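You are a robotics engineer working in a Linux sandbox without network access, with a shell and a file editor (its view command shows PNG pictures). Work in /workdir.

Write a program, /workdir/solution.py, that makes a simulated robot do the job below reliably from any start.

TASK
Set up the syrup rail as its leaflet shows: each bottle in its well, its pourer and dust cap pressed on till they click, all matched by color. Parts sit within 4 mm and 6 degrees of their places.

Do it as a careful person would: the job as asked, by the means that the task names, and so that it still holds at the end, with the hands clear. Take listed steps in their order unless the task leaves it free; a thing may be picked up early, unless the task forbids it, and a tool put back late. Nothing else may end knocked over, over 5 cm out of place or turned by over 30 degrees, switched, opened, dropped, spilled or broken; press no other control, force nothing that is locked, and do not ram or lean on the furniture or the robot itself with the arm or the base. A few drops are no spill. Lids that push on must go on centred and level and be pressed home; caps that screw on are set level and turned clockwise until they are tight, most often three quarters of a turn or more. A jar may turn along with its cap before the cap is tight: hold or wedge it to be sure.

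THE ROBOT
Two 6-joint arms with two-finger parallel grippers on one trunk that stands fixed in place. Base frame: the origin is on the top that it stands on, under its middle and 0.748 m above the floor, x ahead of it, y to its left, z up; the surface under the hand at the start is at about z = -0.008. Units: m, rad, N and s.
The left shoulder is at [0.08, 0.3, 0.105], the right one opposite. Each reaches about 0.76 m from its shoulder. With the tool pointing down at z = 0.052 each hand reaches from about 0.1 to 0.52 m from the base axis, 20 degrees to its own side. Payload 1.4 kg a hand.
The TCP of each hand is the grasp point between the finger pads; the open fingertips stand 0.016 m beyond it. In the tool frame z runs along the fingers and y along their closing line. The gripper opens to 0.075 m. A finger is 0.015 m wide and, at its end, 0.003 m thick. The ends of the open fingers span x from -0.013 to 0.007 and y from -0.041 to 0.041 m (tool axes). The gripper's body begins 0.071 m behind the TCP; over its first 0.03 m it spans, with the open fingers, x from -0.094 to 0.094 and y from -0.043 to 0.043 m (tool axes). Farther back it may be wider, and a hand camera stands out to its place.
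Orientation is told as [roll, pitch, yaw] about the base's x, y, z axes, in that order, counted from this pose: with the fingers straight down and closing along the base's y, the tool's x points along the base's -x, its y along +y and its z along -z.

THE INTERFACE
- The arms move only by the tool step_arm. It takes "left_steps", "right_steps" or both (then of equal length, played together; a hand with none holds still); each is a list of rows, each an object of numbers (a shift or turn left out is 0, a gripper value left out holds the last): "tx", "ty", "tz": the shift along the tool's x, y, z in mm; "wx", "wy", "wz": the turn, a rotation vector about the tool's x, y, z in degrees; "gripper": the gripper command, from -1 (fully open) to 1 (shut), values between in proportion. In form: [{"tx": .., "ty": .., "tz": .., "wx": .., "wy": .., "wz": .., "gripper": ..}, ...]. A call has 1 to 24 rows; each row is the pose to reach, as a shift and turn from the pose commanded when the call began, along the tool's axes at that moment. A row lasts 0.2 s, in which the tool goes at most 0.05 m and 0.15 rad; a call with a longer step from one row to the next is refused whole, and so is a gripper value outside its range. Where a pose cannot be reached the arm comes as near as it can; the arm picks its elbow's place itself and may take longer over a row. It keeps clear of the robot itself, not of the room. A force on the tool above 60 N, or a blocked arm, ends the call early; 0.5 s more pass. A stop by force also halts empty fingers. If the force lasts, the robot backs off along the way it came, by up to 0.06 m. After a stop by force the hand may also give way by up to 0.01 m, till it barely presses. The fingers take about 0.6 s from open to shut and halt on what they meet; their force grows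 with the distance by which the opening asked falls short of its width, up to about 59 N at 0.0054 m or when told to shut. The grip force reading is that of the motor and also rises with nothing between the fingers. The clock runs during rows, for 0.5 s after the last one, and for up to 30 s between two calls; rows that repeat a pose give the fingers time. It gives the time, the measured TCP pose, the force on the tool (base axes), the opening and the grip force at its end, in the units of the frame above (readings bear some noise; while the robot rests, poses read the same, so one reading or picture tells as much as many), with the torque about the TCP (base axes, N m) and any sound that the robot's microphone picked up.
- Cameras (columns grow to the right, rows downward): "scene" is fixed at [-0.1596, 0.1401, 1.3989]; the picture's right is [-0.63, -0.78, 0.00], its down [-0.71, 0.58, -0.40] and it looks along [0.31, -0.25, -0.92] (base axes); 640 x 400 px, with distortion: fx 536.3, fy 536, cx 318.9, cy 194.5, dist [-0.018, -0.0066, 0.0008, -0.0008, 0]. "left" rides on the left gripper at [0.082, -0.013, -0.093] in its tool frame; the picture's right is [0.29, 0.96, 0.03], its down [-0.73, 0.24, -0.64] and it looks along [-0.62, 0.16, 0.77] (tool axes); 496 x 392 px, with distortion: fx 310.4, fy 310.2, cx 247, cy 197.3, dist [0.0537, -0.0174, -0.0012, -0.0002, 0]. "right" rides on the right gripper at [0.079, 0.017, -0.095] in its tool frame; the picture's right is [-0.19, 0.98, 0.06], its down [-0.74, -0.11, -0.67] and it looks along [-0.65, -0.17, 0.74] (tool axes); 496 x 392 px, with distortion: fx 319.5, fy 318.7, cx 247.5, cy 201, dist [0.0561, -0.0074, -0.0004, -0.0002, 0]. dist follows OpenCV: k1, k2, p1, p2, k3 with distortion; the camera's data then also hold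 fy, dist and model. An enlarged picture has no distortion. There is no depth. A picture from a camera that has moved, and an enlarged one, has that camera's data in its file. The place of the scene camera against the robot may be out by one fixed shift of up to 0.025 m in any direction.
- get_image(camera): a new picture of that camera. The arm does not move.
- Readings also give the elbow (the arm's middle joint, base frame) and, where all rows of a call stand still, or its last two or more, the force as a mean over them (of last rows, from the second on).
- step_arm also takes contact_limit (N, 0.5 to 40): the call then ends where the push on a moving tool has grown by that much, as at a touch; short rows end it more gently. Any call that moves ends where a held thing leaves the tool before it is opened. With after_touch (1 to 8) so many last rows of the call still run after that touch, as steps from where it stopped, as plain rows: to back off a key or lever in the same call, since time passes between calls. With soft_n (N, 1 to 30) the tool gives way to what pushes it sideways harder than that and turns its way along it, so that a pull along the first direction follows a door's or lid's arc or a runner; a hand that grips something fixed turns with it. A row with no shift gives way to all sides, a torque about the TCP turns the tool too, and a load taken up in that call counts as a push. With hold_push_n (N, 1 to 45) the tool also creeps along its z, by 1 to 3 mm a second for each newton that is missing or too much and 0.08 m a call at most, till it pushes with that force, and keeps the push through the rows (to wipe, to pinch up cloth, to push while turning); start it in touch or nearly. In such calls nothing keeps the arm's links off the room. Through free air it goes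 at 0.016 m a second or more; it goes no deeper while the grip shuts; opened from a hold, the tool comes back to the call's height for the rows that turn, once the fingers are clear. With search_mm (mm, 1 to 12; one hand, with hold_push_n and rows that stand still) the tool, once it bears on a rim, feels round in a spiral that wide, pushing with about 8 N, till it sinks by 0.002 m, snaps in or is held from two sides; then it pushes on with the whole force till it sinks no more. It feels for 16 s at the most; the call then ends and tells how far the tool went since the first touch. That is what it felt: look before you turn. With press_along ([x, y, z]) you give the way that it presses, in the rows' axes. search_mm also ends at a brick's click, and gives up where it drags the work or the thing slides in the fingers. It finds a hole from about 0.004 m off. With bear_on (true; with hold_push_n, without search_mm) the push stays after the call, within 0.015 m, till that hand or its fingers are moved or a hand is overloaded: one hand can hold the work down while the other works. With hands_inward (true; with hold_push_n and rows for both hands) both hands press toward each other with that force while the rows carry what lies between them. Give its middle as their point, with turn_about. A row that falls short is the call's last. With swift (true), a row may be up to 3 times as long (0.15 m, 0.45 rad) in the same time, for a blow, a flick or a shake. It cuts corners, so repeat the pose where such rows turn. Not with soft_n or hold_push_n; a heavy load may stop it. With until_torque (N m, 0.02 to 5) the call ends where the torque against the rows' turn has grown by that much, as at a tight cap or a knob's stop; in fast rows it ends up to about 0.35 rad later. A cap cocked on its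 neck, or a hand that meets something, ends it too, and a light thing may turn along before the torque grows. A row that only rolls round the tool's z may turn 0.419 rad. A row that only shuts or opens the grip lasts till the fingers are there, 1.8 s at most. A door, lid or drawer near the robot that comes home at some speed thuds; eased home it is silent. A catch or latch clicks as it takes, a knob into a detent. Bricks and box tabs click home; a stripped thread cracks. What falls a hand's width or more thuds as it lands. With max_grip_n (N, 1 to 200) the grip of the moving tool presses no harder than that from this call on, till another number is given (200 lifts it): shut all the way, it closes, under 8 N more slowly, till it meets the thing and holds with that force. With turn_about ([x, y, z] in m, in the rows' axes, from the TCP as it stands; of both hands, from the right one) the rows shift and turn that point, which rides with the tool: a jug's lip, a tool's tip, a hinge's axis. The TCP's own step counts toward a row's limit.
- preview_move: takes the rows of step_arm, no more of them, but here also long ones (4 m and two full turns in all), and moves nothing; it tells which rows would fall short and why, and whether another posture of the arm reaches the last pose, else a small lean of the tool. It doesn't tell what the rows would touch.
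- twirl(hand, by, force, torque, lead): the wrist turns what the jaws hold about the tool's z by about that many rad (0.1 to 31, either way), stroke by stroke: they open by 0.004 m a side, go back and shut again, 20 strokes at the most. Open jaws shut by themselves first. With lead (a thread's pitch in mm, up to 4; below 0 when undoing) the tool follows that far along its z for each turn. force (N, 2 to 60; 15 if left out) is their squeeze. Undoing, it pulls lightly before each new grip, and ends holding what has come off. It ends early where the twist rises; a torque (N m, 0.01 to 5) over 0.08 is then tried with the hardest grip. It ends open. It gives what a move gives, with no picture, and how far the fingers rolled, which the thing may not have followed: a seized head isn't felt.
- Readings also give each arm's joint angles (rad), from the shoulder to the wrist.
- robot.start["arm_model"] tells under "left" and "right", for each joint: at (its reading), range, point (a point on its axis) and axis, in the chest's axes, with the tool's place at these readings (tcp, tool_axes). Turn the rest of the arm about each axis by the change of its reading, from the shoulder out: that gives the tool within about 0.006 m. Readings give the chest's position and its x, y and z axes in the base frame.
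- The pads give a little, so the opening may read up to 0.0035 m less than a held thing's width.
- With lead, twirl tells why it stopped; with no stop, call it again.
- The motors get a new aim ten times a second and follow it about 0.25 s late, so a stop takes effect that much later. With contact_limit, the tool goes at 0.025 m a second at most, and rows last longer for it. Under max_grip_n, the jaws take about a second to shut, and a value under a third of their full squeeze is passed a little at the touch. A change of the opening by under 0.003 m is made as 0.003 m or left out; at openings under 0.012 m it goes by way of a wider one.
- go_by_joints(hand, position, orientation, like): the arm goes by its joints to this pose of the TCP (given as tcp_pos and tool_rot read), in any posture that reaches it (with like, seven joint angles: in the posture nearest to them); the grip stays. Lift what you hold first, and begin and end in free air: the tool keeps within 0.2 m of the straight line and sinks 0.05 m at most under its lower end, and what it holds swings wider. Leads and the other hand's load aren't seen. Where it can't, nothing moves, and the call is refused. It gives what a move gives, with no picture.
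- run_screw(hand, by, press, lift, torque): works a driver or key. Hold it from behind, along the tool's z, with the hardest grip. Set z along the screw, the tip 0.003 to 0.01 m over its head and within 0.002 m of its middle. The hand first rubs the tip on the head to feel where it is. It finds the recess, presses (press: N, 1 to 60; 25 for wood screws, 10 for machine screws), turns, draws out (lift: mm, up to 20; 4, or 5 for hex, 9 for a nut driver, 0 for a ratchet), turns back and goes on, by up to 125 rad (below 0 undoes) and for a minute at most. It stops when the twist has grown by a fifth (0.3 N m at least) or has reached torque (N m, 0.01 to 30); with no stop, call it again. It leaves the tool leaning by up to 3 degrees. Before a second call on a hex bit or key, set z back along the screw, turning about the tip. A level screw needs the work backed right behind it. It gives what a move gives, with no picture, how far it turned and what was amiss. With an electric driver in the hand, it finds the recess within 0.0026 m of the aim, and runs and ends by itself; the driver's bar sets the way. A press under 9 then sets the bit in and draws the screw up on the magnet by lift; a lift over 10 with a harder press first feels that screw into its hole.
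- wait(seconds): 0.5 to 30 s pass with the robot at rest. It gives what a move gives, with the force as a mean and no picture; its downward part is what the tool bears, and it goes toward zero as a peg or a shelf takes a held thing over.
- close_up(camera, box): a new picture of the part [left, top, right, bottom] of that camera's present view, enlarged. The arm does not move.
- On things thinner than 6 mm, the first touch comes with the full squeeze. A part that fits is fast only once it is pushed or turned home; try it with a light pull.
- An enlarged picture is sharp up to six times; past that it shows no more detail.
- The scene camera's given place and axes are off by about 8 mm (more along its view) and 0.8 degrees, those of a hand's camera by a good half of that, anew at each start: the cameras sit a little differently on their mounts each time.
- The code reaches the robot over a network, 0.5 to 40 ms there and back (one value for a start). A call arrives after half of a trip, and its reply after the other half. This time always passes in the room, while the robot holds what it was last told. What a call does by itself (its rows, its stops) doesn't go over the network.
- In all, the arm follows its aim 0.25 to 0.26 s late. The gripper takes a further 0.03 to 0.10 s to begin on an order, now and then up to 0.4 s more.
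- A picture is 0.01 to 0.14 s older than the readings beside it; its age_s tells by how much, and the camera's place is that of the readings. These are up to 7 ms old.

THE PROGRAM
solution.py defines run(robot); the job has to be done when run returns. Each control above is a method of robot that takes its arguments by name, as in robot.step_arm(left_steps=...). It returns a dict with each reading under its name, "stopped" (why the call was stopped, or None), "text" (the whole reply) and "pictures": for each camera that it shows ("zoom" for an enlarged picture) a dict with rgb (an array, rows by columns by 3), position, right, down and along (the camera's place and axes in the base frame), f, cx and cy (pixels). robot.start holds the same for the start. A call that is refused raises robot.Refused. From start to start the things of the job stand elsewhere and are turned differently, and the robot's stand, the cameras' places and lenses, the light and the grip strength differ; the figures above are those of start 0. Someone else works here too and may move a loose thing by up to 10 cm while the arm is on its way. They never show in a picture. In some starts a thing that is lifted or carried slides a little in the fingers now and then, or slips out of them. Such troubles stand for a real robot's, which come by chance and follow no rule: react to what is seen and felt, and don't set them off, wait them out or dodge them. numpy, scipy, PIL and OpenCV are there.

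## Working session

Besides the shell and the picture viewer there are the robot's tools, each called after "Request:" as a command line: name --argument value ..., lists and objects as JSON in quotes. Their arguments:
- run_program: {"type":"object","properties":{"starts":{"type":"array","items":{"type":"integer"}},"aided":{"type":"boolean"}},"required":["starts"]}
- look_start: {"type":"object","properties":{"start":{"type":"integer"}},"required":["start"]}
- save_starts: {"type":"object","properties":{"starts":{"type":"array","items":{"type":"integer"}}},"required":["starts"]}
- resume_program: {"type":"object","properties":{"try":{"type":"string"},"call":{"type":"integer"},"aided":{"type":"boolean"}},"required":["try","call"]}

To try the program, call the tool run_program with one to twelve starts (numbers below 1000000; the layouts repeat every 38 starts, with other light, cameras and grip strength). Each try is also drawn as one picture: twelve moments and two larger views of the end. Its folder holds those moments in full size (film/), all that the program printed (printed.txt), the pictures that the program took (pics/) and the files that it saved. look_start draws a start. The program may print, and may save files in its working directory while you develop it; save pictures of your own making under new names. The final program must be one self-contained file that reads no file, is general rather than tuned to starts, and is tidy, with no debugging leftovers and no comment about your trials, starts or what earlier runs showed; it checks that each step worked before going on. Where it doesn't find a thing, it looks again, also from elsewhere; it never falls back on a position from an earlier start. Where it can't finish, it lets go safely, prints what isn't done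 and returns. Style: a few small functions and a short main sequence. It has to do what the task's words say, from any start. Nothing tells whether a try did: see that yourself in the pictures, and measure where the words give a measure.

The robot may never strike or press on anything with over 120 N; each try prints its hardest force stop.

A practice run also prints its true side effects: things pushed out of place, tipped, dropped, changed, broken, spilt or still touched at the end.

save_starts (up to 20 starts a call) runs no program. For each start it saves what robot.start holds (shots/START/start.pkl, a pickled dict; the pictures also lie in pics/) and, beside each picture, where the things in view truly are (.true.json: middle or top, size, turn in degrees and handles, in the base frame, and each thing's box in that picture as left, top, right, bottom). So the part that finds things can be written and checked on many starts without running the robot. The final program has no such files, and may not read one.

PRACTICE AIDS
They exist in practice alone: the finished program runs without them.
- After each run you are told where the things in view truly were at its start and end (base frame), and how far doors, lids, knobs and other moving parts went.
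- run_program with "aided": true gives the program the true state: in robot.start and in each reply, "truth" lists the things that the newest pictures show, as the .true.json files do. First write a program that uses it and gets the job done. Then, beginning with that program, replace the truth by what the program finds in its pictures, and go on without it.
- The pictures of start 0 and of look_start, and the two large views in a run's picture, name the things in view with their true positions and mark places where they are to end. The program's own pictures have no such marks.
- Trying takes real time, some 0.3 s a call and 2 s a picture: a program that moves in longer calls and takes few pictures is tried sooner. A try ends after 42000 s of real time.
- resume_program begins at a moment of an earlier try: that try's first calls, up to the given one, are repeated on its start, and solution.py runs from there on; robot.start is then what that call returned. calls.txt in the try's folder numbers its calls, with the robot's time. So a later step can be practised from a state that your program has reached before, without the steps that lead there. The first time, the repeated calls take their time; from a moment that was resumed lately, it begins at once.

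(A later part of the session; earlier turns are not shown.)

```bash
cd /workdir && cat src/arm.py
```

```text
# ---------------------------------------------------------------- solids and clearance

class Trouble(Exception):
    """A step that did not work."""


class Barred(Trouble):
    """The robot would not take a posture."""


class Lost(Trouble):
    """A thing is not where it was last seen."""


def twist(v):
    """Pose from a shift and a rotation vector."""
    v = np.asarray(v, float)
    return pose(Rot.from_rotvec(v[..., 3:]).as_matrix(), v[..., :3])


def shifted(T, by):
    return pose(T[..., :3, :3], T[..., :3, 3] + by)


def carry(T, points):
    """Points (n, 3) taken from the frame(s) T into its parent frame."""
    return points @ np.swapaxes(T[..., :3, :3], -1, -2) + T[..., None, :3, 3]


def frame(origin, z, toward=(0.8, 0.6, 0.001)):
    """Pose with the given z axis, whose x axis is as near as can be to `toward`."""
    z = unit(z)
    y = unit(np.cross(z, toward))
    return pose(np.stack(np.broadcast_arrays(np.cross(y, z), y, z), -1), origin)


def flat(x, y, z, yaw):
    return twist([x, y, z, 0, 0, yaw])


class Solid:
    """A box (three half sizes) or a cylinder (radius, half height) about `middle` in the frame T."""

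    def __init__(self, T, middle, half):
        self.R, self.middle, self.half = T[:3, :3], T[:3, :3] @ middle + T[:3, 3], np.array(half)
        self.radius = np.linalg.norm(half)

    def distance(self, points):
        p = (points - self.middle) @ self.R
        if len(self.half) == 2:
            p = np.stack([np.hypot(p[..., 0], p[..., 1]), p[..., 2]], -1)
        d = np.abs(p) - self.half
        return np.sqrt((np.maximum(d, 0) ** 2).sum(-1)) + np.minimum(d.max(-1), 0)


class Hull:
    """The convex solid around some corners."""

    def __init__(self, corners):
        self.planes = np.unique(ConvexHull(corners).equations.round(7), axis=0)
        self.middle, self.radius = np.mean(corners, 0), np.inf

    def distance(self, points):
        return (points @ self.planes[:, :3].T + self.planes[:, 3]).max(-1)

    def hides(self, eye, points):
        closing = (points - eye) @ self.planes[:, :3].T + 1e-15
        cut = -(self.planes[:, :3] @ eye + self.planes[:, 3]) / closing
        return np.where(closing < 0, cut, 0).max(-1) < np.where(closing > 0, cut, 1).min(-1)


def rod(a, b, radius):
    return Solid(frame((a + b) / 2, b - a), [0, 0, 0], [radius, np.linalg.norm(b - a) / 2 + 0.8 * radius])


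# A finger's sections: z, least x, greatest x and thickness (tool axes).
FINGER = np.array([[0.016, -0.005, 0.0065, 0.003], [-0.010, -0.030, 0.007, 0.008],
                   [-0.035, -0.057, 0.007, 0.017], [-0.054, -0.095, 0.007, 0.024]])


def hand_balls(width, mount):
    """Balls (x, y, z, radius in tool axes) that fill the fingers, the gripper's body and its camera."""
    balls = []
    for z in (0.0145, 0.009, 0.002, -0.007, -0.018, -0.032, -0.046, -0.062):
        low, high, thick = (np.interp(-z, -FINGER[:, 0], column) for column in FINGER.T[1:])
        balls += [[x, side * (width + thick) / 2, z, thick / 2] for side in (-1, 1)
                  for x in np.linspace(low + thick / 2, high - thick / 2, 3 + (z < 0.005))]
    balls += [[x, y, -0.076, 0.022] for x in (-0.078, -0.044, -0.01) for y in (-0.028, 0, 0.028)]
    lens = mount[:3, 3] - 0.012 * mount[:3, 2]
    balls += [[*lens, 0.023]] + [[*p, 0.012] for p in np.linspace(lens, [-0.02, 0, -0.13], 6)[1:-1]]
    return np.array(balls + [[-0.044, 0, z, 0.037] for z in (-0.12, -0.15, -0.18)])


def hand_blocks(width, margin):
    """Corners of convex blocks that cover the fingers and the palm (tool axes)."""
    grown = FINGER + margin * np.array([1, -1, 1, 1])
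    blocks = [[[x, side * (width / 2 + y), z] for z, low, high, thick in grown[i:i + 2] for x in (low, high) for y in (0, thick)]
              for side in (-1, 1) for i in range(len(FINGER) - 1)]
    return np.array(blocks + [list(itertools.product((-0.1, -0.003), (-0.07, 0.07), (-0.056, -0.075)))])


# ---------------------------------------------------------------- pictures

class Picture:
    """An undistorted picture with its camera's pose."""

    def __init__(self, data, T):
        self.rgb, self.f, self.centre, self.T = data["rgb"], data["f"], np.array([data["cx"], data["cy"]]), T
        self.blocks = []

    def without(self, block):
        """The same picture, less what a block covers."""
        masked = copy.copy(self)
        masked.blocks = self.blocks + [block]
        return masked

    def pixels(self, points):
        p = (points - self.T[:3, 3]) @ self.T[:3, :3]
        return self.f * p[..., :2] / np.maximum(p[..., 2:], 1e-4) + self.centre

    def rays(self, pixels):
        d = (np.asarray(pixels, float) - self.centre) / self.f
        return unit(np.concatenate([d, np.ones_like(d[..., :1])], -1)) @ self.T[:3, :3].T


def camera_pose(data):
    return pose(Rot.from_matrix(np.array([data["right"], data["down"], data["along"]]).T).as_matrix(), data["position"])


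def sample(image, pixels):
    """Values of an image at an (n, m, 2) array of pixel places."""
    return cv2.remap(image, np.clip(pixels, -9, 9999).astype(np.float32), None, cv2.INTER_LINEAR)


# ---------------------------------------------------------------- one arm

PARK = np.array([-0.5, -0.6, 1.9, 1.0, 1.57, 0.0])
STIFFNESS = np.array([80.0, 80.0, 80.0, 10.0, 10.0, 10.0])
GIVE = np.array([0.0008, 0.0045, 0.002])
FRICTION = np.array([0.006, 0.011, 0.017, 0.017, 0.009, 0.008])


def between(joints, link, shares):
    """Points along one link of the arm, from the joint points (n, 6, 3)."""
    return joints[:, link, None] + np.array(shares)[:, None] * (joints[:, link + 1, None] - joints[:, link, None])


def weight_torques(hand, q):
    """Rough torque of the arm's own weight about each joint."""
    T, P, axes = chain(hand, q)
    x, z = T[..., :3, 0], T[..., :3, 2]
    masses = [(1.2, 2, (P[..., 1, :] + P[..., 2, :]) / 2), (1.0, 3, (P[..., 2, :] + P[..., 3, :]) / 2),
              (0.4, 4, P[..., 4, :]), (1.0, 6, P[..., 4, :] + 0.06 * z + 0.012 * x)]
    return sum((np.cross(at[..., None, :] - P, -9.81 * kg * UP) * axes).sum(-1) * (np.arange(6) < joints)
               for kg, joints, at in masses)


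class Arm:
    """Moves one arm in true joint angles, which differ from the motors' readings by a calibrated error."""

    def __init__(self, robot, name, room):
        self.robot, self.name, self.room = robot, name, room
        self.lens = robot.start["pictures"][name]
        self.command = np.delete(robot.start["arm_model"][name]["at"], 2)
        self.told_mount = np.linalg.inv(chain(name, self.command)[0]) @ camera_pose(self.lens)
        self.mount = self.told_mount
        self.zero_error, self.give, self.drag = np.zeros(6), GIVE, np.outer([-1, 1], FRICTION)
        self.held, self.shunned, self.clicked = None, [], False
        self.note(robot.start)
        self.reset_command()

    def note(self, reply):
        """Take the joint angles from a reply, sharpened by the finer reading of the tool's place."""
        q = read_joints(reply, self.name)
        J = jacobian(self.name, q)
        miss = np.array(reply[self.name + "_tcp_pos"]) - chain(self.name, q)[0][:3, 3]
        self.reading = q + J.T @ np.linalg.solve(J @ J.T + 0.03 * np.eye(3), miss)
        self.width = reply[self.name + "_width"]
        self.clicked |= any(line.startswith("heard") and ("snap" in line or "click" in line) for line in reply["text"].splitlines())
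        self.reply = reply

    def error(self, q, command):
        """True joint angles less the read ones: a zero error, and bending and play under the load."""
        load = weight_torques(self.name, q) - STIFFNESS * (command - q)
        return self.zero_error + np.repeat(self.give[:2], 3) * load + self.give[2] * np.tanh(load / 0.2)

    @property
    def q(self):
        return self.reading + self.error(self.reading, self.command)

    @property
    def T(self):
        return chain(self.name, self.q)[0]

    @property
    def load(self):
        """The held part where it is in the room."""
        return self.held.at(self.T @ self.held.T)

    def solve(self, T):
        return inverse(self.name, T, self.zero_error)

    def reset_command(self):
        """Command the place where the arm is, so that the commanded pose is known again."""
        self.command = np.clip(self.reading, Q_LOW + 0.005, Q_HIGH - 0.005)
        T = chain(self.name, self.command)[0]
        angles = Rot.from_matrix(T[:3, :3] @ DOWN_POSE).as_euler("xyz")
        with contextlib.suppress(self.robot.Refused):
            self.note(self.robot.go_by_joints(hand=self.name, position=T[:3, 3].tolist(), orientation=angles.tolist(),
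                                              like=np.insert(self.command, 2, 0).tolist()))

    def rows(self, aims):
        """The motors' aims (n, 6) as rows of steps."""
        steps = np.linalg.inv(chain(self.name, self.command)[0]) @ chain(self.name, aims)[0]
        numbers = np.c_[steps[:, :3, 3] * 1000, Rot.from_matrix(steps[:, :3, :3]).as_rotvec(degrees=True)]
        return {self.name + "_steps": [dict(zip(("tx", "ty", "tz", "wx", "wy", "wz"), row)) for row in numbers.tolist()]}

    def allows(self, T):
        """Ask the robot whether it would take a pose; if not, the posture is shunned."""
        q = self.solve(T)[0]
        barred = "no clear posture" in self.robot.preview_move(**self.rows(q[None] - self.zero_error))["text"]
        self.shunned += [q] * barred
        return not barred

    def play(self, path, lead):
        """Send true joint angles as rows, with the motors' aims ahead of them by `lead`."""
        rough = path - self.zero_error
        aims = np.clip(path - self.error(rough, rough + lead) + lead, Q_LOW + 0.005, Q_HIGH - 0.005)
        for part in np.array_split(np.arange(len(aims)), (len(aims) + 23) // 24):
            try:
                self.note(self.robot.step_arm(**self.rows(aims[part]), swift=True))
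                self.command = aims[part[-1]]
                stopped = self.reply["stopped"]
                barred = "out of reach" in self.reply["text"] or np.abs(self.q - path[part[-1]]).max() > 0.2
            except self.robot.Refused:
                stopped, barred = None, True
            if stopped or barred:
                log("STOP", stopped, self.reading, aims[part[-1]])
                self.room.reset_commands()
                raise Trouble(f"the {self.name} arm was {stopped}") if stopped else Barred(f"the {self.name} arm fell short")

    def set_grip(self, width, **options):
        rows = [{"gripper": float(np.clip(1 - 2 * width / 0.075, -1, 1))}]
        self.note(self.robot.step_arm(**{self.name + "_steps": rows}, **options))

    def solids(self, q):
        T, P, _ = chain(self.name, q)
        return [rod(P[0] - 0.08 * UP, P[0], 0.055), rod(P[1], P[2], 0.05), rod(P[2], P[3], 0.065),
                rod(P[3], P[4], 0.08), Solid(T, [0.005, 0, -0.07], [0.105, 0.065, 0.09])]

    def clearance(self, q, width=None, skip=()):
        """Least distance of the arm and its load from everything else, for joint angles (n, 6).

        With a width, this is for a later move, with the hand empty and opened so far."""
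        T, P, axes = chain(self.name, q)
        balls = hand_balls(self.width if width is None else width, self.mount)
        if width is None and self.held:
            balls = np.r_[self.held.balls(), balls]
        motor = P[:, 4] + 0.06 * SIDE[self.name] * axes[:, 4]
        points = np.concatenate([carry(T, balls[:, :3]), between(P, 2, [0, 0.25, 0.5, 0.75, 1]), motor[:, None]], 1)
        radii = np.r_[balls[:, 3], 0.05, 0.04, 0.035, 0.035, 0.04, 0.04]
        low, high = points.min(0) - radii[:, None], points.max(0) + radii[:, None]
        gaps = []
        for solid in self.room.solids(self, skip, planning=width is not None):
            near = np.linalg.norm(np.clip(solid.middle, low, high) - solid.middle, axis=1) < solid.radius + 0.05
            gaps.append((solid.distance(points[:, near]) - radii[near]).min(1, initial=0.05))
        gaps += [0.5 * (np.linalg.norm((q - bad) * SWING, axis=1) - 0.05) for bad in self.shunned]
        off_first_axis = ((P[:, 4] - P[:, 0]) * unit(P[:, 1] - P[:, 0])).sum(1) - 0.035
        return np.min(gaps + [self.own_clearance(q, balls[:-3]), off_first_axis], 0)

    def own_clearance(self, q, balls):
        """Least distance of balls that ride with the tool from the arm's own base and links."""
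        T, P, _ = chain(self.name, q)
        own = np.concatenate([P[:, :1] - 0.06 * UP, between(P, 1, [0, 0.2, 0.4, 0.6, 0.8, 1]), between(P, 2, [0.3, 0.55])], 1)
        radii = balls[:, 3, None] + np.r_[0.058, 0.056, [0.044] * 7]
        return (np.linalg.norm(carry(T, balls[:, :3])[:, :, None] - own[:, None], axis=-1) - radii).min((1, 2))

    def route(self, goal):
        """Corners of a free way in joint space, from a lazily checked graph of random postures."""
        ends = np.array([self.q, goal])
        least = self.clearance(ends) - 0.002

        def free(q, room):
            return self.clearance(q) > np.minimum((least + 5 * room * np.abs(q[:, None] - ends) @ SWING).min(1), room)

        def passable(a, b, room):
            return free(np.linspace(a, b, 3 + int(np.abs(b - a) @ SWING / 0.012)), room).all()

        if passable(*ends, 0.025):
            return ends
        for room, spread in itertools.product((0.025, 0.016, 0.008), (0.15, 0.3, 0.6)):
            q = ends[0] + np.clip(RANDOM.uniform(-0.4, 1.4, (400, 1)), 0, 1) * (goal - ends[0])
            q = np.clip(q + spread * RANDOM.normal([0, -0.5, -0.5, 0, 0, 0], 1, (400, 6)), Q_LOW + 0.25, Q_HIGH - 0.25)
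            q[:, 2] = np.maximum(q[:, 2], 0.6)
            T = chain(self.name, ends)[0][:, None]
            away = RANDOM.uniform(0, 0.1, (2, 30, 1)) * UP - RANDOM.uniform(0, 0.1, (2, 30, 1)) * T[..., :3, 2]
            exits, margin = self.solve(shifted(T, away + RANDOM.normal(0, 0.05 * spread, away.shape)).reshape(-1, 4, 4))
            nodes = np.r_[ends, RANDOM.permutation(exits[(margin > 0.03) & free(exits, room)])[:20], q[free(q, room + 0.005)][:35]]
            cost = np.linalg.norm((nodes[:, None] - nodes) * SWING, axis=-1) + 0.03
            checked = set()
            for _ in range(200):
                before = dijkstra(cost, indices=1, return_predecessors=True)[1]
                if before[0] < 0:
                    break
                way = [0]
                while way[-1] != 1:
                    way.append(before[way[-1]])
                legs = set(zip(way, way[1:]))
                for a, b in legs - checked:
                    cost[a, b] = cost[b, a] = cost[a, b] * passable(nodes[a], nodes[b], room)
                if all(cost[leg] for leg in legs):
                    return nodes[way]
                checked |= legs
        raise Trouble(f"the {self.name} arm has no free way")

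    def paced(self, q, speed):
        """Rows along a finely given path, eased at both ends."""
        T = chain(self.name, q)[0]
        steps = np.linalg.inv(T[:-1]) @ T[1:]
        rows = np.max([np.linalg.norm(steps[:, :3, 3], axis=1) / (0.2 * speed), np.abs(np.diff(q, axis=0)).max(1) / 0.22,
                       Rot.from_matrix(steps[:, :3, :3]).magnitude() / 0.26], 0)
        clock = np.r_[0, np.cumsum(rows + 1e-9)]
        pace = np.r_[0.5, np.ones(int(clock[-1])), 0.5]
        times = np.cumsum(pace) / pace.sum() * clock[-1]
        return np.stack([np.interp(times, clock, joint) for joint in q.T], 1)

    def travel(self, a, b):
        """Go from one posture to another, creeping where it is narrow."""
        q = np.linspace(a, b, 40)
        wide = np.flatnonzero(self.clearance(q) > 0.02)
        first, last = wide[[0, -1]] if len(wide) > 4 else (39, 39)
        if first > 0:
            self.creep(self.paced(q[:first + 1], 0.05), free=False)
        if last > first:
            self.play(self.paced(q[first:last + 1], 0.17 if self.held else 0.25), self.drag.mean(0))
        if last < 39:
            self.creep(self.paced(q[last:], 0.05), free=False)

    def go(self, goal):
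        """Travel to joint angles by a free way, and by another if the robot bars that one."""
        for _ in range(3):
            corners = self.route(goal)
            try:
                for a, b in zip(corners, corners[1:]):
                    self.travel(a, b)
                return
            except Barred:
                if np.abs(self.q - b).max() > 0.2:
                    self.shunned.append(self.q + 0.2 * unit(b - self.q))
        raise Barred(f"the {self.name} arm does not get there")

    def park(self):
        for _ in range(4):
            if np.abs(self.q - PARK).max() < 0.15:
                return
            with contextlib.suppress(Trouble):
                self.go(PARK)
        raise Trouble(f"the {self.name} arm cannot get out of the way")

    def rest(self, seconds=0.5):
        self.note(self.robot.wait(seconds=seconds))

    def feel_friction(self):
        """Rock the joints, with the tool nearly still, to learn how far each aim must lead to move its joint either way."""
        q, middle = self.q, self.drag.mean(0)
        sways = np.array(list(itertools.product((1, -1), repeat=6))) * (FRICTION + 0.014)
        sway = sways[np.argmin(np.linalg.norm(np.sign(sways) @ jacobian(self.name, q).T, axis=1))]
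        leads = []
        for lead in (middle + sway, middle - sway):
            self.play(np.tile(q, (3, 1)), lead)
            leads.append(self.command - self.reading)
        self.drag = np.mean(leads, 0) + np.outer([-1, 1], (np.ptp(leads, axis=0) + np.ptp(self.drag, axis=0)) / 4)

    def creep(self, path, free=True):
        """Follow joint angles exactly, leading each joint by its friction, which is learnt anew in free air."""
        path = np.r_[[self.q], path]
        moving = np.ptp(path, axis=0) * np.maximum(np.linalg.norm(jacobian(self.name, self.q), axis=0), 0.1) > 0.0004
        forward = np.diff(path, axis=0) > 0
        lead = np.where(moving, np.where(forward, self.drag[1], self.drag[0]), self.drag.mean(0))
        self.play(np.r_[path, path[[-1, -1]]], np.r_[lead[:1], lead, lead[[-1, -1]]])
        if free:
            self.drag[forward[-1] * 1, np.arange(6)] += 0.5 * moving * (self.command - self.reading - lead[-1])

    def glide(self, T, speed=0.025, free=True):
        """Creep to a pose in a straight line."""
        step = np.linalg.inv(self.T) @ T
        way = np.r_[step[:3, 3], Rot.from_matrix(step[:3, :3]).as_rotvec()]
        q, margin = self.solve(self.T @ twist(np.linspace(0 * way, way, 20)))
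        if margin.min() < -0.03:
            raise Trouble(f"the {self.name} arm cannot reach")
        self.creep(self.paced(q, speed), free)

    def look(self, target=None, radius=None, margin=0.0015):
        """A picture of the hand's camera: all that it sees, or enlarged about a target."""
        size = np.array(self.lens["rgb"].shape[1::-1])
        box = np.r_[0, 0, size]
        if target is not None:
            whole = Picture(self.lens, self.T @ self.mount)
            half = np.clip(whole.f * radius / np.linalg.norm(target - whole.T[:3, 3]), 33, size[1] / 2) * size / size[1]
            middle = np.clip(whole.pixels(target), half, size - half)
            box = np.r_[middle - half, middle + half]
        data = self.robot.close_up(camera=self.name, box=np.round(box).astype(int).tolist())["pictures"]["zoom"]
        reading = inverse(self.name, camera_pose(data) @ np.linalg.inv(self.told_mount))[0]
        picture = Picture(data, chain(self.name, reading + self.error(reading, self.command))[0] @ self.mount)
        picture.hand, picture.reading, picture.command, picture.width = self.name, reading, self.command, self.width
        picture.blocks = [Hull(carry(picture.T @ np.linalg.inv(self.mount), block)) for block in hand_blocks(self.width, margin)]
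        return picture

    def sees(self, q, points):
        """Which points (k, 3) the camera sees past its own hand in each posture (n, 6)."""
        own = Picture({**self.lens, "f": 1.1 * self.lens["f"]}, self.mount)
        own.blocks = [Hull(block) for block in hand_blocks(self.width, 0.004)]
        local = carry(np.linalg.inv(chain(self.name, q)[0]), points).reshape(-1, 3)
        return in_sight(own, local, [self.held] if self.held else []).reshape(len(q), len(points))

    def viewpoints(self, points, near, far, skip=(), around=None):
        """Random free postures that face some points, the ways from those to the camera, and the share seen of them."""
        target = points.mean(0)
        back = unit(RANDOM.normal(size=(12000, 3)) + 0.7 * UP)
        sight = frame(np.zeros(3), RANDOM.uniform([-0.45, -0.42, 1], [0.45, -0.1, 1], back.shape))
        cameras = frame(target + back * RANDOM.uniform(near, far, (len(back), 1)), -back, RANDOM.normal(size=back.shape))
        T = cameras @ np.linalg.inv(self.mount @ sight)
        if around is not None:
            T = np.r_[chain(self.name, around + RANDOM.normal(size=(600, 6)) * RANDOM.uniform(0.02, 0.07, (600, 1)) / SWING)[0], T]
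        q, margin = self.solve(T)
        q = q[(margin > 0.08) & (strain(q) < 1)][:900]
        q = np.r_[[PARK], q]
        q = q[np.r_[True, self.clearance(q)[1:] > 0.028]]
        ways = (chain(self.name, q)[0] @ self.mount)[:, :3, 3] - target
        lines = (points[::4] + target)[:, None, None] / 2 + np.geomspace(0.06, 0.9, 14)[:, None, None] * ways
        gap = np.min([solid.distance(lines).min(1) for solid in self.room.solids(self, skip)], 0)
        return q, ways, self.sees(q, points).mean(1) * np.clip(0.5 + gap / 0.006, 0.1, 1).mean(0)


def strain(q):
    """How near postures come to those in which the arm is inexact: folded back, stretched, or with the wrist in line."""
    return (((-0.5 - q[..., 1]) / 0.5).clip(0) ** 2 + ((0.85 - q[..., 2]) / 0.35).clip(0) ** 2
            + ((0.65 - np.sin(q[..., 4])) / 0.27).clip(0) ** 2 + ((np.abs(q[..., 0]) - 1.7) / 0.4).clip(0) ** 2)
```

```bash
cd /workdir && cat tmp/seg.sh; bash tmp/seg.sh 030_start27 862 900; bash tmp/seg.sh 030_start27 1215 1400 | cut -c1-220
```

```text
#!/bin/bash
# seg.sh run from to [grep -v pattern]
awk -v a=$2 -v b=$3 '{ if (match($0,/\[[0-9]+\] /)) n=substr($0,RSTART+1,RLENGTH-3)+0; if (n>=a && n<=b) print }' /workdir/runs/$1/printed.txt | grep -v "stops so far\|TEXT stopped\|^ *$\|${4:-zzzz}" | sed -E 's/([0-9]\.[0-9])[0-9][0-9]/\1/g; s/true\(fwd,left,up\)/T/; s/  +/ /g' | cut -c1-150
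 1154 [871] inspect green cap 0.36 moved [-1.4 -0.3 -0.4] 6.9° err [-22.8 -2.5 4.7]
 1154 [875] MOVE green cap right cost 4.4 tilt 65 (0.0, 0.05) lying -> seat
 1164 [883] hover green cap 0.53 moved [-0. 2.3 -2.1] 0.2° err [-22.8 -0.2 2.6]
 1166 [885] hover green cap 0.39 moved [ 0. -0.2 -1.1] 0.3° err [-22.8 -0.4 1.4]
 1168 nudge 0.0 6.5 [ 12.4 -4.4 -16.7 41.0 0.4 13.5] [ 0.15 -0.1 2.5 0.9 1.8 -1.0] [-14. -16. -14. -30. -13. -18. 12. 14. 20. 13. 15. 14.]
 1170 nudge 0.0 6.17 [ 10.0 -6.09 -16.5 38.5 0.1 8.5] [ 0.1 -0.1 2.5 0.9 1.8 -1.0] [-19. -16. -14. -48. -13. -22. 12. 17. 28. 13. 15. 14.]
 1172 nudge 0.0 5.8 [ 8.2 -4.2 -18.0 36.3 0.1 4.7] [ 0.1 -0.1 2.57 0.9 1.8 -1.0] [-23. -16. -14. -65. -13. -24. 12. 19. 36. 13. 15. 14.]
 1172 at grip [-1.4 -1.7 5.3]
 1172 width 25.6 14.0 0.0
 1176 TROUBLE the fingers missed the green cap
 1613 [1226] inspect green cap 0.00 moved [-1. -0.9 0.1] 131.1° err [ 78.5 -373.5 4.6]
 1613 TROUBLE the green cap is not where it was
 1708 rail 0.1 (array([ 0.2, -0.0, -0.0]), np.float64(0.93724733194137))
 1708 found gc0.17
 1732 [1308] inspect green cap 0.50 moved [-0.5 0.2 6.8] 5.5° err [-20.7 2. 0.9]
 1732 [1312] MOVE green cap left cost 24.1 tilt -79 (0.0, 0.0) lying -> [ 0.1 0.1 -0.0]
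 1757 [1322] hover green cap 0.50 moved [ 2.5 2.8 -0.1] 0.4° err [-18.2 4.8 0.8]
 1759 [1324] hover green cap 0.47 moved [ 0.2 -0.1 -0.1] 0.0° err [-18. 4.7 0.7]
 1761 nudge 0.0 5.7 [ -4.2 -4.4 -16.4 24.8 1.1 -1.5] [1.3 0.4 1.7 1.2 1.4 1.7] [ -8. -23. -22. -26. -13. -9. 9. 20. 19. 19. 12. 10.]
 1763 nudge 0.0 5.5 [ -3.6 -3.7 -16.5 25.0 0.7 -0.0] [1.31 0.4 1.7 1.2 1.4 1.7] [ -8. -23. -22. -37. -13. -9. 10. 22. 27. 19. 12. 10.]
 1765 nudge 0.0 5.2 [ -3.1 -7.2 -11.6 19.0 1.5 -0.0] [1.31 0.4 1.7 1.2 1.4 1.7] [ -8. -23. -22. -45. -13. -9. 12. 25. 33. 19. 12. 10.]
 1765 at grip [ 0.8 -1.3 4.9]
 1765 width 34.6 14.0 0.1
 1768 TROUBLE the fingers missed the green cap
 1794 [1342] inspect green cap 0.44 moved [ 1.1 0.7 -0.2] 0.0° err [-19.6 2.7 0.6]
 1794 [1346] MOVE green cap left cost 21.2 tilt -90 (0.0, 0.0) lying -> [ 0.1 0.08 -0.0]
 1817 [1356] hover green cap 0.54 moved [0.9 1.7 0.3] 0.3° err [-18.7 4.4 0.9]
 1819 [1358] hover green cap 0.53 moved [-0.3 0.2 -0.6] 0.0° err [-19. 4.5 0.3]
 1821 nudge 0.0 5.2 [ -3.8 -5.6 -14.5 17.2 1.7 -4.3] [1.2 0.3 1.9 1.0 1.3 1.74 ] [ -8. -22. -21. -26. -14. -13. 10. 22. 21. 18. 13. 11.]
 1823 nudge 0.0 5.2 [ -3.9 -5.4 -14.6 18.3 1.1 -4.6] [1.2 0.36 1.9 1.0 1.3 1.74 ] [ -8. -22. -21. -34. -14. -13. 12. 24. 28. 18. 13. 13.]
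 1824 nudge 0.0 5.1 [ -3.3 -5.8 -14.0 16.2 1.2 -2.72 ] [1.2 0.36 1.9 1.0 1.3 1.7] [ -8. -22. -21. -41. -14. -13. 14. 27. 35. 18. 13. 14.]
 1824 at grip [-0.07 0.4 5.1]
 1824 width 34.6 14.0 0.1
 1828 TROUBLE the fingers missed the green cap
 1854 [1377] inspect green cap 0.47 moved [ 0.1 -0.7 0.8] 0.2° err [-19.5 2.1 1.4]
 1854 [1381] MOVE green cap left cost 23.0 tilt -101 (0.0, 0.0) lying -> [ 0.1 0.1 -0.0]
 1882 [1389] hover green cap 0.62 moved [ 0.5 2.3 -1.2] 0.1° err [-19. 4.3 0.2]
 1884 [1391] hover green cap 0.59 moved [-0. 0.1 -0.3] 0.0° err [-19. 4.4 -0. ]
 1886 nudge 0.0 5.0 [ -6.7 -8.6 -10.2 17.9 1.41 -3.3] [1.1 0.2 2.0 0.9 1.2 1.7 ] [-11. -20. -21. -26. -18. -11. 10. 19. 21. 17. 12. 10.]
 1888 nudge 0.0 4.9 [ -7.3 -6.9 -11.0 20.4 0.9 -6.3] [1.1 0.2 2.0 0.9 1.2 1.6] [-11. -20. -21. -35. -18. -11. 14. 22. 26. 17. 12. 10.]
 1890 nudge 0.0 4.9 [ -7.0 -7.2 -10.9 19.2 0.6 -5.7] [1.1 0.2 2.0 0.9 1.2 1.6] [-11. -20. -21. -44. -18. -11. 17. 26. 31. 17. 12. 13.]
 1890 at grip [ 0.3 -0.0 4.9]
 1890 width 34.6 14.0 0.1
 1893 TROUBLE the fingers missed the green cap
```

```bash
cd /workdir && for r in 1 8 16 17 21 22 23 24 25 27; do echo == $r; grep -B9 "TROUBLE the fingers missed" runs/030_start$r/printed.txt | grep -v "nudge\|TEXT" | grep "MOVE\|hover\|at grip\|width" | cut -c1-150; done | head -120; cat tmp/v.py
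```

```text
== 1
== 8
  633 [475] MOVE green pourer right cost 1.3 tilt 40 (0.035, 0.009) up -> seat
  643 [482] hover green pourer 0.25 moved [ 1.9  0.6 -0.1] 0.7° err [ 4.5  7.2 -1. ]
  645 [484] hover green pourer 0.26 moved [ 0.1  0.1 -0. ] 0.3° err [ 4.6  7.3 -1. ]
  650 at grip [5.395 4.104 0.959]
  650 width 40.9 29.17 0.0
== 16
== 17
  308 [247] MOVE red bottle left cost 1.9 tilt -55 (0.076, 0.017) lying -> seat
  319 [255] hover red bottle 0.34 moved [0.4 0.6 0.5] 0.2° err [ 2.3 -1.4 -0.1]
  322 [257] hover red bottle 0.31 moved [-0.1 -0.1  0.2] 0.1° err [ 2.2 -1.4  0.1]
  328 at grip [-2.095 -3.35   0.848]
  328 width 56.8 45.067 0.1
== 21
== 22
== 23
 1080 [786] MOVE yellow pourer right cost 3.3 tilt 100 (0.054, 0.005) lying -> [ 0.17  -0.021  0.004]
 1092 [793] hover yellow pourer 0.56 moved [ 0.1 -1.1 -0.1] 0.4° err [ -8.6 -13.1  -7. ]
 1094 [795] hover yellow pourer 0.58 moved [ 0.   0.2 -0.2] 0.1° err [ -8.6 -12.9  -7.2]
 1100 at grip [-1.772  2.395 -2.956]
 1100 width 18.7 7.109 0.0
== 24
== 25
 1509 [1170] MOVE yellow cap left cost 7.2 tilt 75 (0.018, 0.0055) lying -> seat
 1520 [1177] hover yellow cap 0.69 moved [-4.7  1.7  0.5] 0.2° err [-2.6 -0.8 -4.2]
 1522 [1179] hover yellow cap 0.66 moved [-0.2  0.1  0.1] 0.9° err [-2.9 -0.7 -4.1]
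 1527 at grip [-1.929 -3.171  5.239]
 1527 width 26.6 14.865 0.9
 1735 [1345] MOVE yellow cap left cost 7.2 tilt 70 (0.018, 0.004) lying -> seat
 1745 [1352] hover yellow cap 0.63 moved [0.2 0.5 0.7] 0.2° err [-2.2 -0.4 -3.3]
 1747 [1354] hover yellow cap 0.55 moved [ 0.6  0.3 -0.5] 0.9° err [-1.5 -0.2 -3.8]
 1753 at grip [-0.016 -3.437  4.336]
 1753 width 27.8 14.865 0.0
 1770 [1375] MOVE yellow cap left cost 7.9 tilt 60 (0.018, 0.004) lying -> seat
 1782 [1383] hover yellow cap 0.70 moved [ 0.6 -3.1  1.4] 0.3° err [-1.7 -0.4 -3.3]
 1784 [1385] hover yellow cap 0.67 moved [ 0.7  0.8 -0.2] 0.2° err [-1.1  0.4 -3.5]
 1790 at grip [-0.703 -2.466  5.383]
 1790 width 27.8 14.865 0.0
 1805 [1405] MOVE yellow cap left cost 7.5 tilt 95 (0.008, 0.004) lying -> [ 0.144 -0.086 -0.001]
 1818 [1412] hover yellow cap 0.71 moved [-1.7 -0.1  0.4] 0.5° err [-3.5  0.1 -4.5]
 1820 [1414] hover yellow cap 0.71 moved [ 0.7 -0.4  0.1] 0.1° err [-2.9 -0.3 -4.4]
 1826 at grip [-0.058 -0.799  5.022]
 1826 width 27.4 14.865 0.0
 1847 [1435] MOVE yellow cap left cost 7.7 tilt 80 (0.018, 0.004) lying -> seat
 1859 [1443] hover yellow cap 0.63 moved [ 0.4 -0.7  0.1] 0.9° err [-2.4 -1.  -4.1]
 1861 [1445] hover yellow cap 0.57 moved [ 0.5  0.5 -0.3] 0.3° err [-1.9 -0.5 -4.4]
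 1866 at grip [0.72  2.662 5.891]
 1866 width 27.8 14.865 0.7
 1882 [1466] MOVE yellow cap left cost 8.3 tilt 65 (0.018, 0.004) lying -> seat
 1893 [1474] hover yellow cap 0.75 moved [-0.9 -0.3  0.8] 0.3° err [-1.8  0.1 -3.5]
 1895 [1476] hover yellow cap 0.64 moved [ 0.2 -0.  -0.5] 0.3° err [-1.6  0.1 -4. ]
 1901 at grip [ 0.023 -3.986  4.884]
 1901 width 27.8 14.865 0.9
== 27
 1154 [875] MOVE green cap right cost 4.4 tilt 65 (0.018, 0.0055) lying -> seat
 1164 [883] hover green cap 0.53 moved [-0.   2.3 -2.1] 0.2° err [-22.8  -0.2   2.6]
 1166 [885] hover green cap 0.39 moved [ 0.  -0.2 -1.1] 0.3° err [-22.8  -0.4   1.4]
 1172 at grip [-1.408 -1.721  5.384]
 1172 width 25.6 14.069 0.0
 1732 [1312] MOVE green cap left cost 24.1 tilt -79 (0.008, 0.004) lying -> [ 0.198  0.104 -0.001]
 1757 [1322] hover green cap 0.50 moved [ 2.5  2.8 -0.1] 0.4° err [-18.2   4.8   0.8]
 1759 [1324] hover green cap 0.47 moved [ 0.2 -0.1 -0.1] 0.0° err [-18.    4.7   0.7]
 1765 at grip [ 0.866 -1.318  4.983]
 1765 width 34.6 14.069 0.1
 1794 [1346] MOVE green cap left cost 21.2 tilt -90 (0.008, 0.004) lying -> [ 0.138  0.08  -0.001]
 1817 [1356] hover green cap 0.54 moved [0.9 1.7 0.3] 0.3° err [-18.7   4.4   0.9]
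 1819 [1358] hover green cap 0.53 moved [-0.3  0.2 -0.6] 0.0° err [-19.    4.5   0.3]
 1824 at grip [-0.07   0.494  5.149]
 1824 width 34.6 14.069 0.1
 1854 [1381] MOVE green cap left cost 23.0 tilt -101 (0.008, 0.004) lying -> [ 0.121  0.128 -0.001]
 1882 [1389] hover green cap 0.62 moved [ 0.5  2.3 -1.2] 0.1° err [-19.    4.3   0.2]
 1884 [1391] hover green cap 0.59 moved [-0.   0.1 -0.3] 0.0° err [-19.    4.4  -0. ]
 1890 at grip [ 0.317 -0.064  4.971]
 1890 width 34.6 14.069 0.1
 1942 [1419] MOVE green cap left cost 23.3 tilt -96 (0.008, 0.004) lying -> [ 0.184  0.076 -0.   ]
 1956 [1427] hover green cap 0.53 moved [ 1.   1.5 -0.8] 0.9° err [-19.2   4.4   1.1]
 1958 [1429] hover green cap 0.53 moved [ 0.2 -0.3 -0.3] 0.2° err [-19.    4.1   0.8]
 1961 at grip [ 0.088 -1.258  7.907]
 1961 width 34.6 14.069 0.1
 1992 [1449] MOVE green cap left cost 24.4 tilt -90 (0.008, 0.004) lying -> [ 0.145  0.095 -0.001]
 2013 [1458] hover green cap 0.52 moved [ 1.5  2.5 -0.1] 0.2° err [-19.    4.5   0.7]
 2015 [1460] hover green cap 0.50 moved [ 0.2  0.2 -0.2] 0.1° err [-18.9   4.7   0.5]
 2018 at grip [ 0.075 -1.725  8.758]
 2018 width 34.6 14.069 0.2
 2113 [1509] MOVE green cap left cost 23.1 tilt -73 (0.008, 0.004) lying -> [ 0.13   0.088 -0.001]
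 2139 [1517] hover green cap 0.46 moved [1.3 1.4 0.6] 0.3° err [-18.1   4.2   1.4]
 2141 [1519] hover green cap 0.42 moved [ 0.3  0.4 -0.1] 0.1° err [-17.8   4.6   1.3]
 2146 at grip [-0.581 -1.591  5.099]
 2146 width 34.6 14.069 0.1
exec(open('/workdir/tmp/common.py').read())
# v.py run n n n ...   : overlays of saved fits
run=sys.argv[1]; ims=[];lab=[]
for n in sys.argv[2:]:
    if '_' in n: run=n; continue
    f=glob.glob(f'runs/{run}/s{int(n):04d}_*.pkl')[0]; d=fetch(f)
    for p in d['pictures']:
        im=bgr(p); pts=edges(d['before'],p,.001)[0]
        if os.environ.get('B'): dots(im,p.pixels(pts),(0,255,0),.8)
        ims.append(draw(p,[d['found']],None,im)); lab.append(f"{f[-14:-4]} {d['found'].name} {d['score']:.2f}")
mont(ims,'tmp/a.png',min(len(ims),int(os.environ.get('C',3))),float(os.environ.get('Z',1)),lab)
```

```bash
cd /workdir && C=4 python tmp/v.py 030_start27 871 883 885 1308 1322 1324 030_start25 1166 1177 1179; ls runs/030_start25/ | grep -i "s11[5-8]"
```

```text
s1164_inspect.pkl
s1177_hover.pkl
s1179_hover.pklTraceback (most recent call last):
  File "/workdir/tmp/v.py", line 6, in <module>
    f=glob.glob(f'runs/{run}/s{int(n):04d}_*.pkl')[0]; d=fetch(f)
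      ~~~~~~~~~~~~~~~~~~~~~~~~~~~~~~~~~~~~~~~~~~~~^^^
IndexError: list index out of range
```

View /workdir/tmp/a.png

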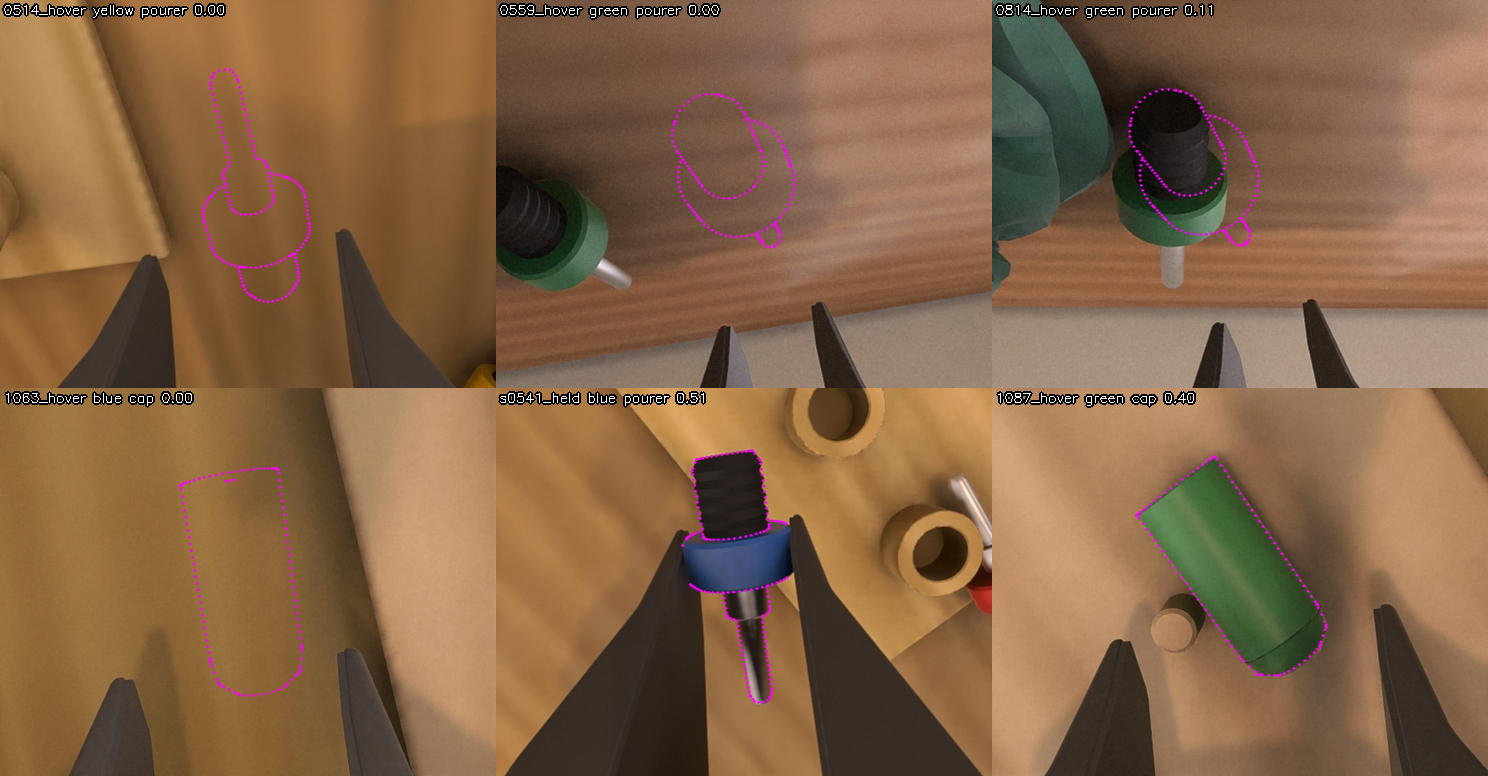

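```bash
cd /workdir && C=4 python tmp/v.py 030_start27 871 883 885 1308 1322 1324 030_start25 1164 1177 1179
```

```text
(no output)
```

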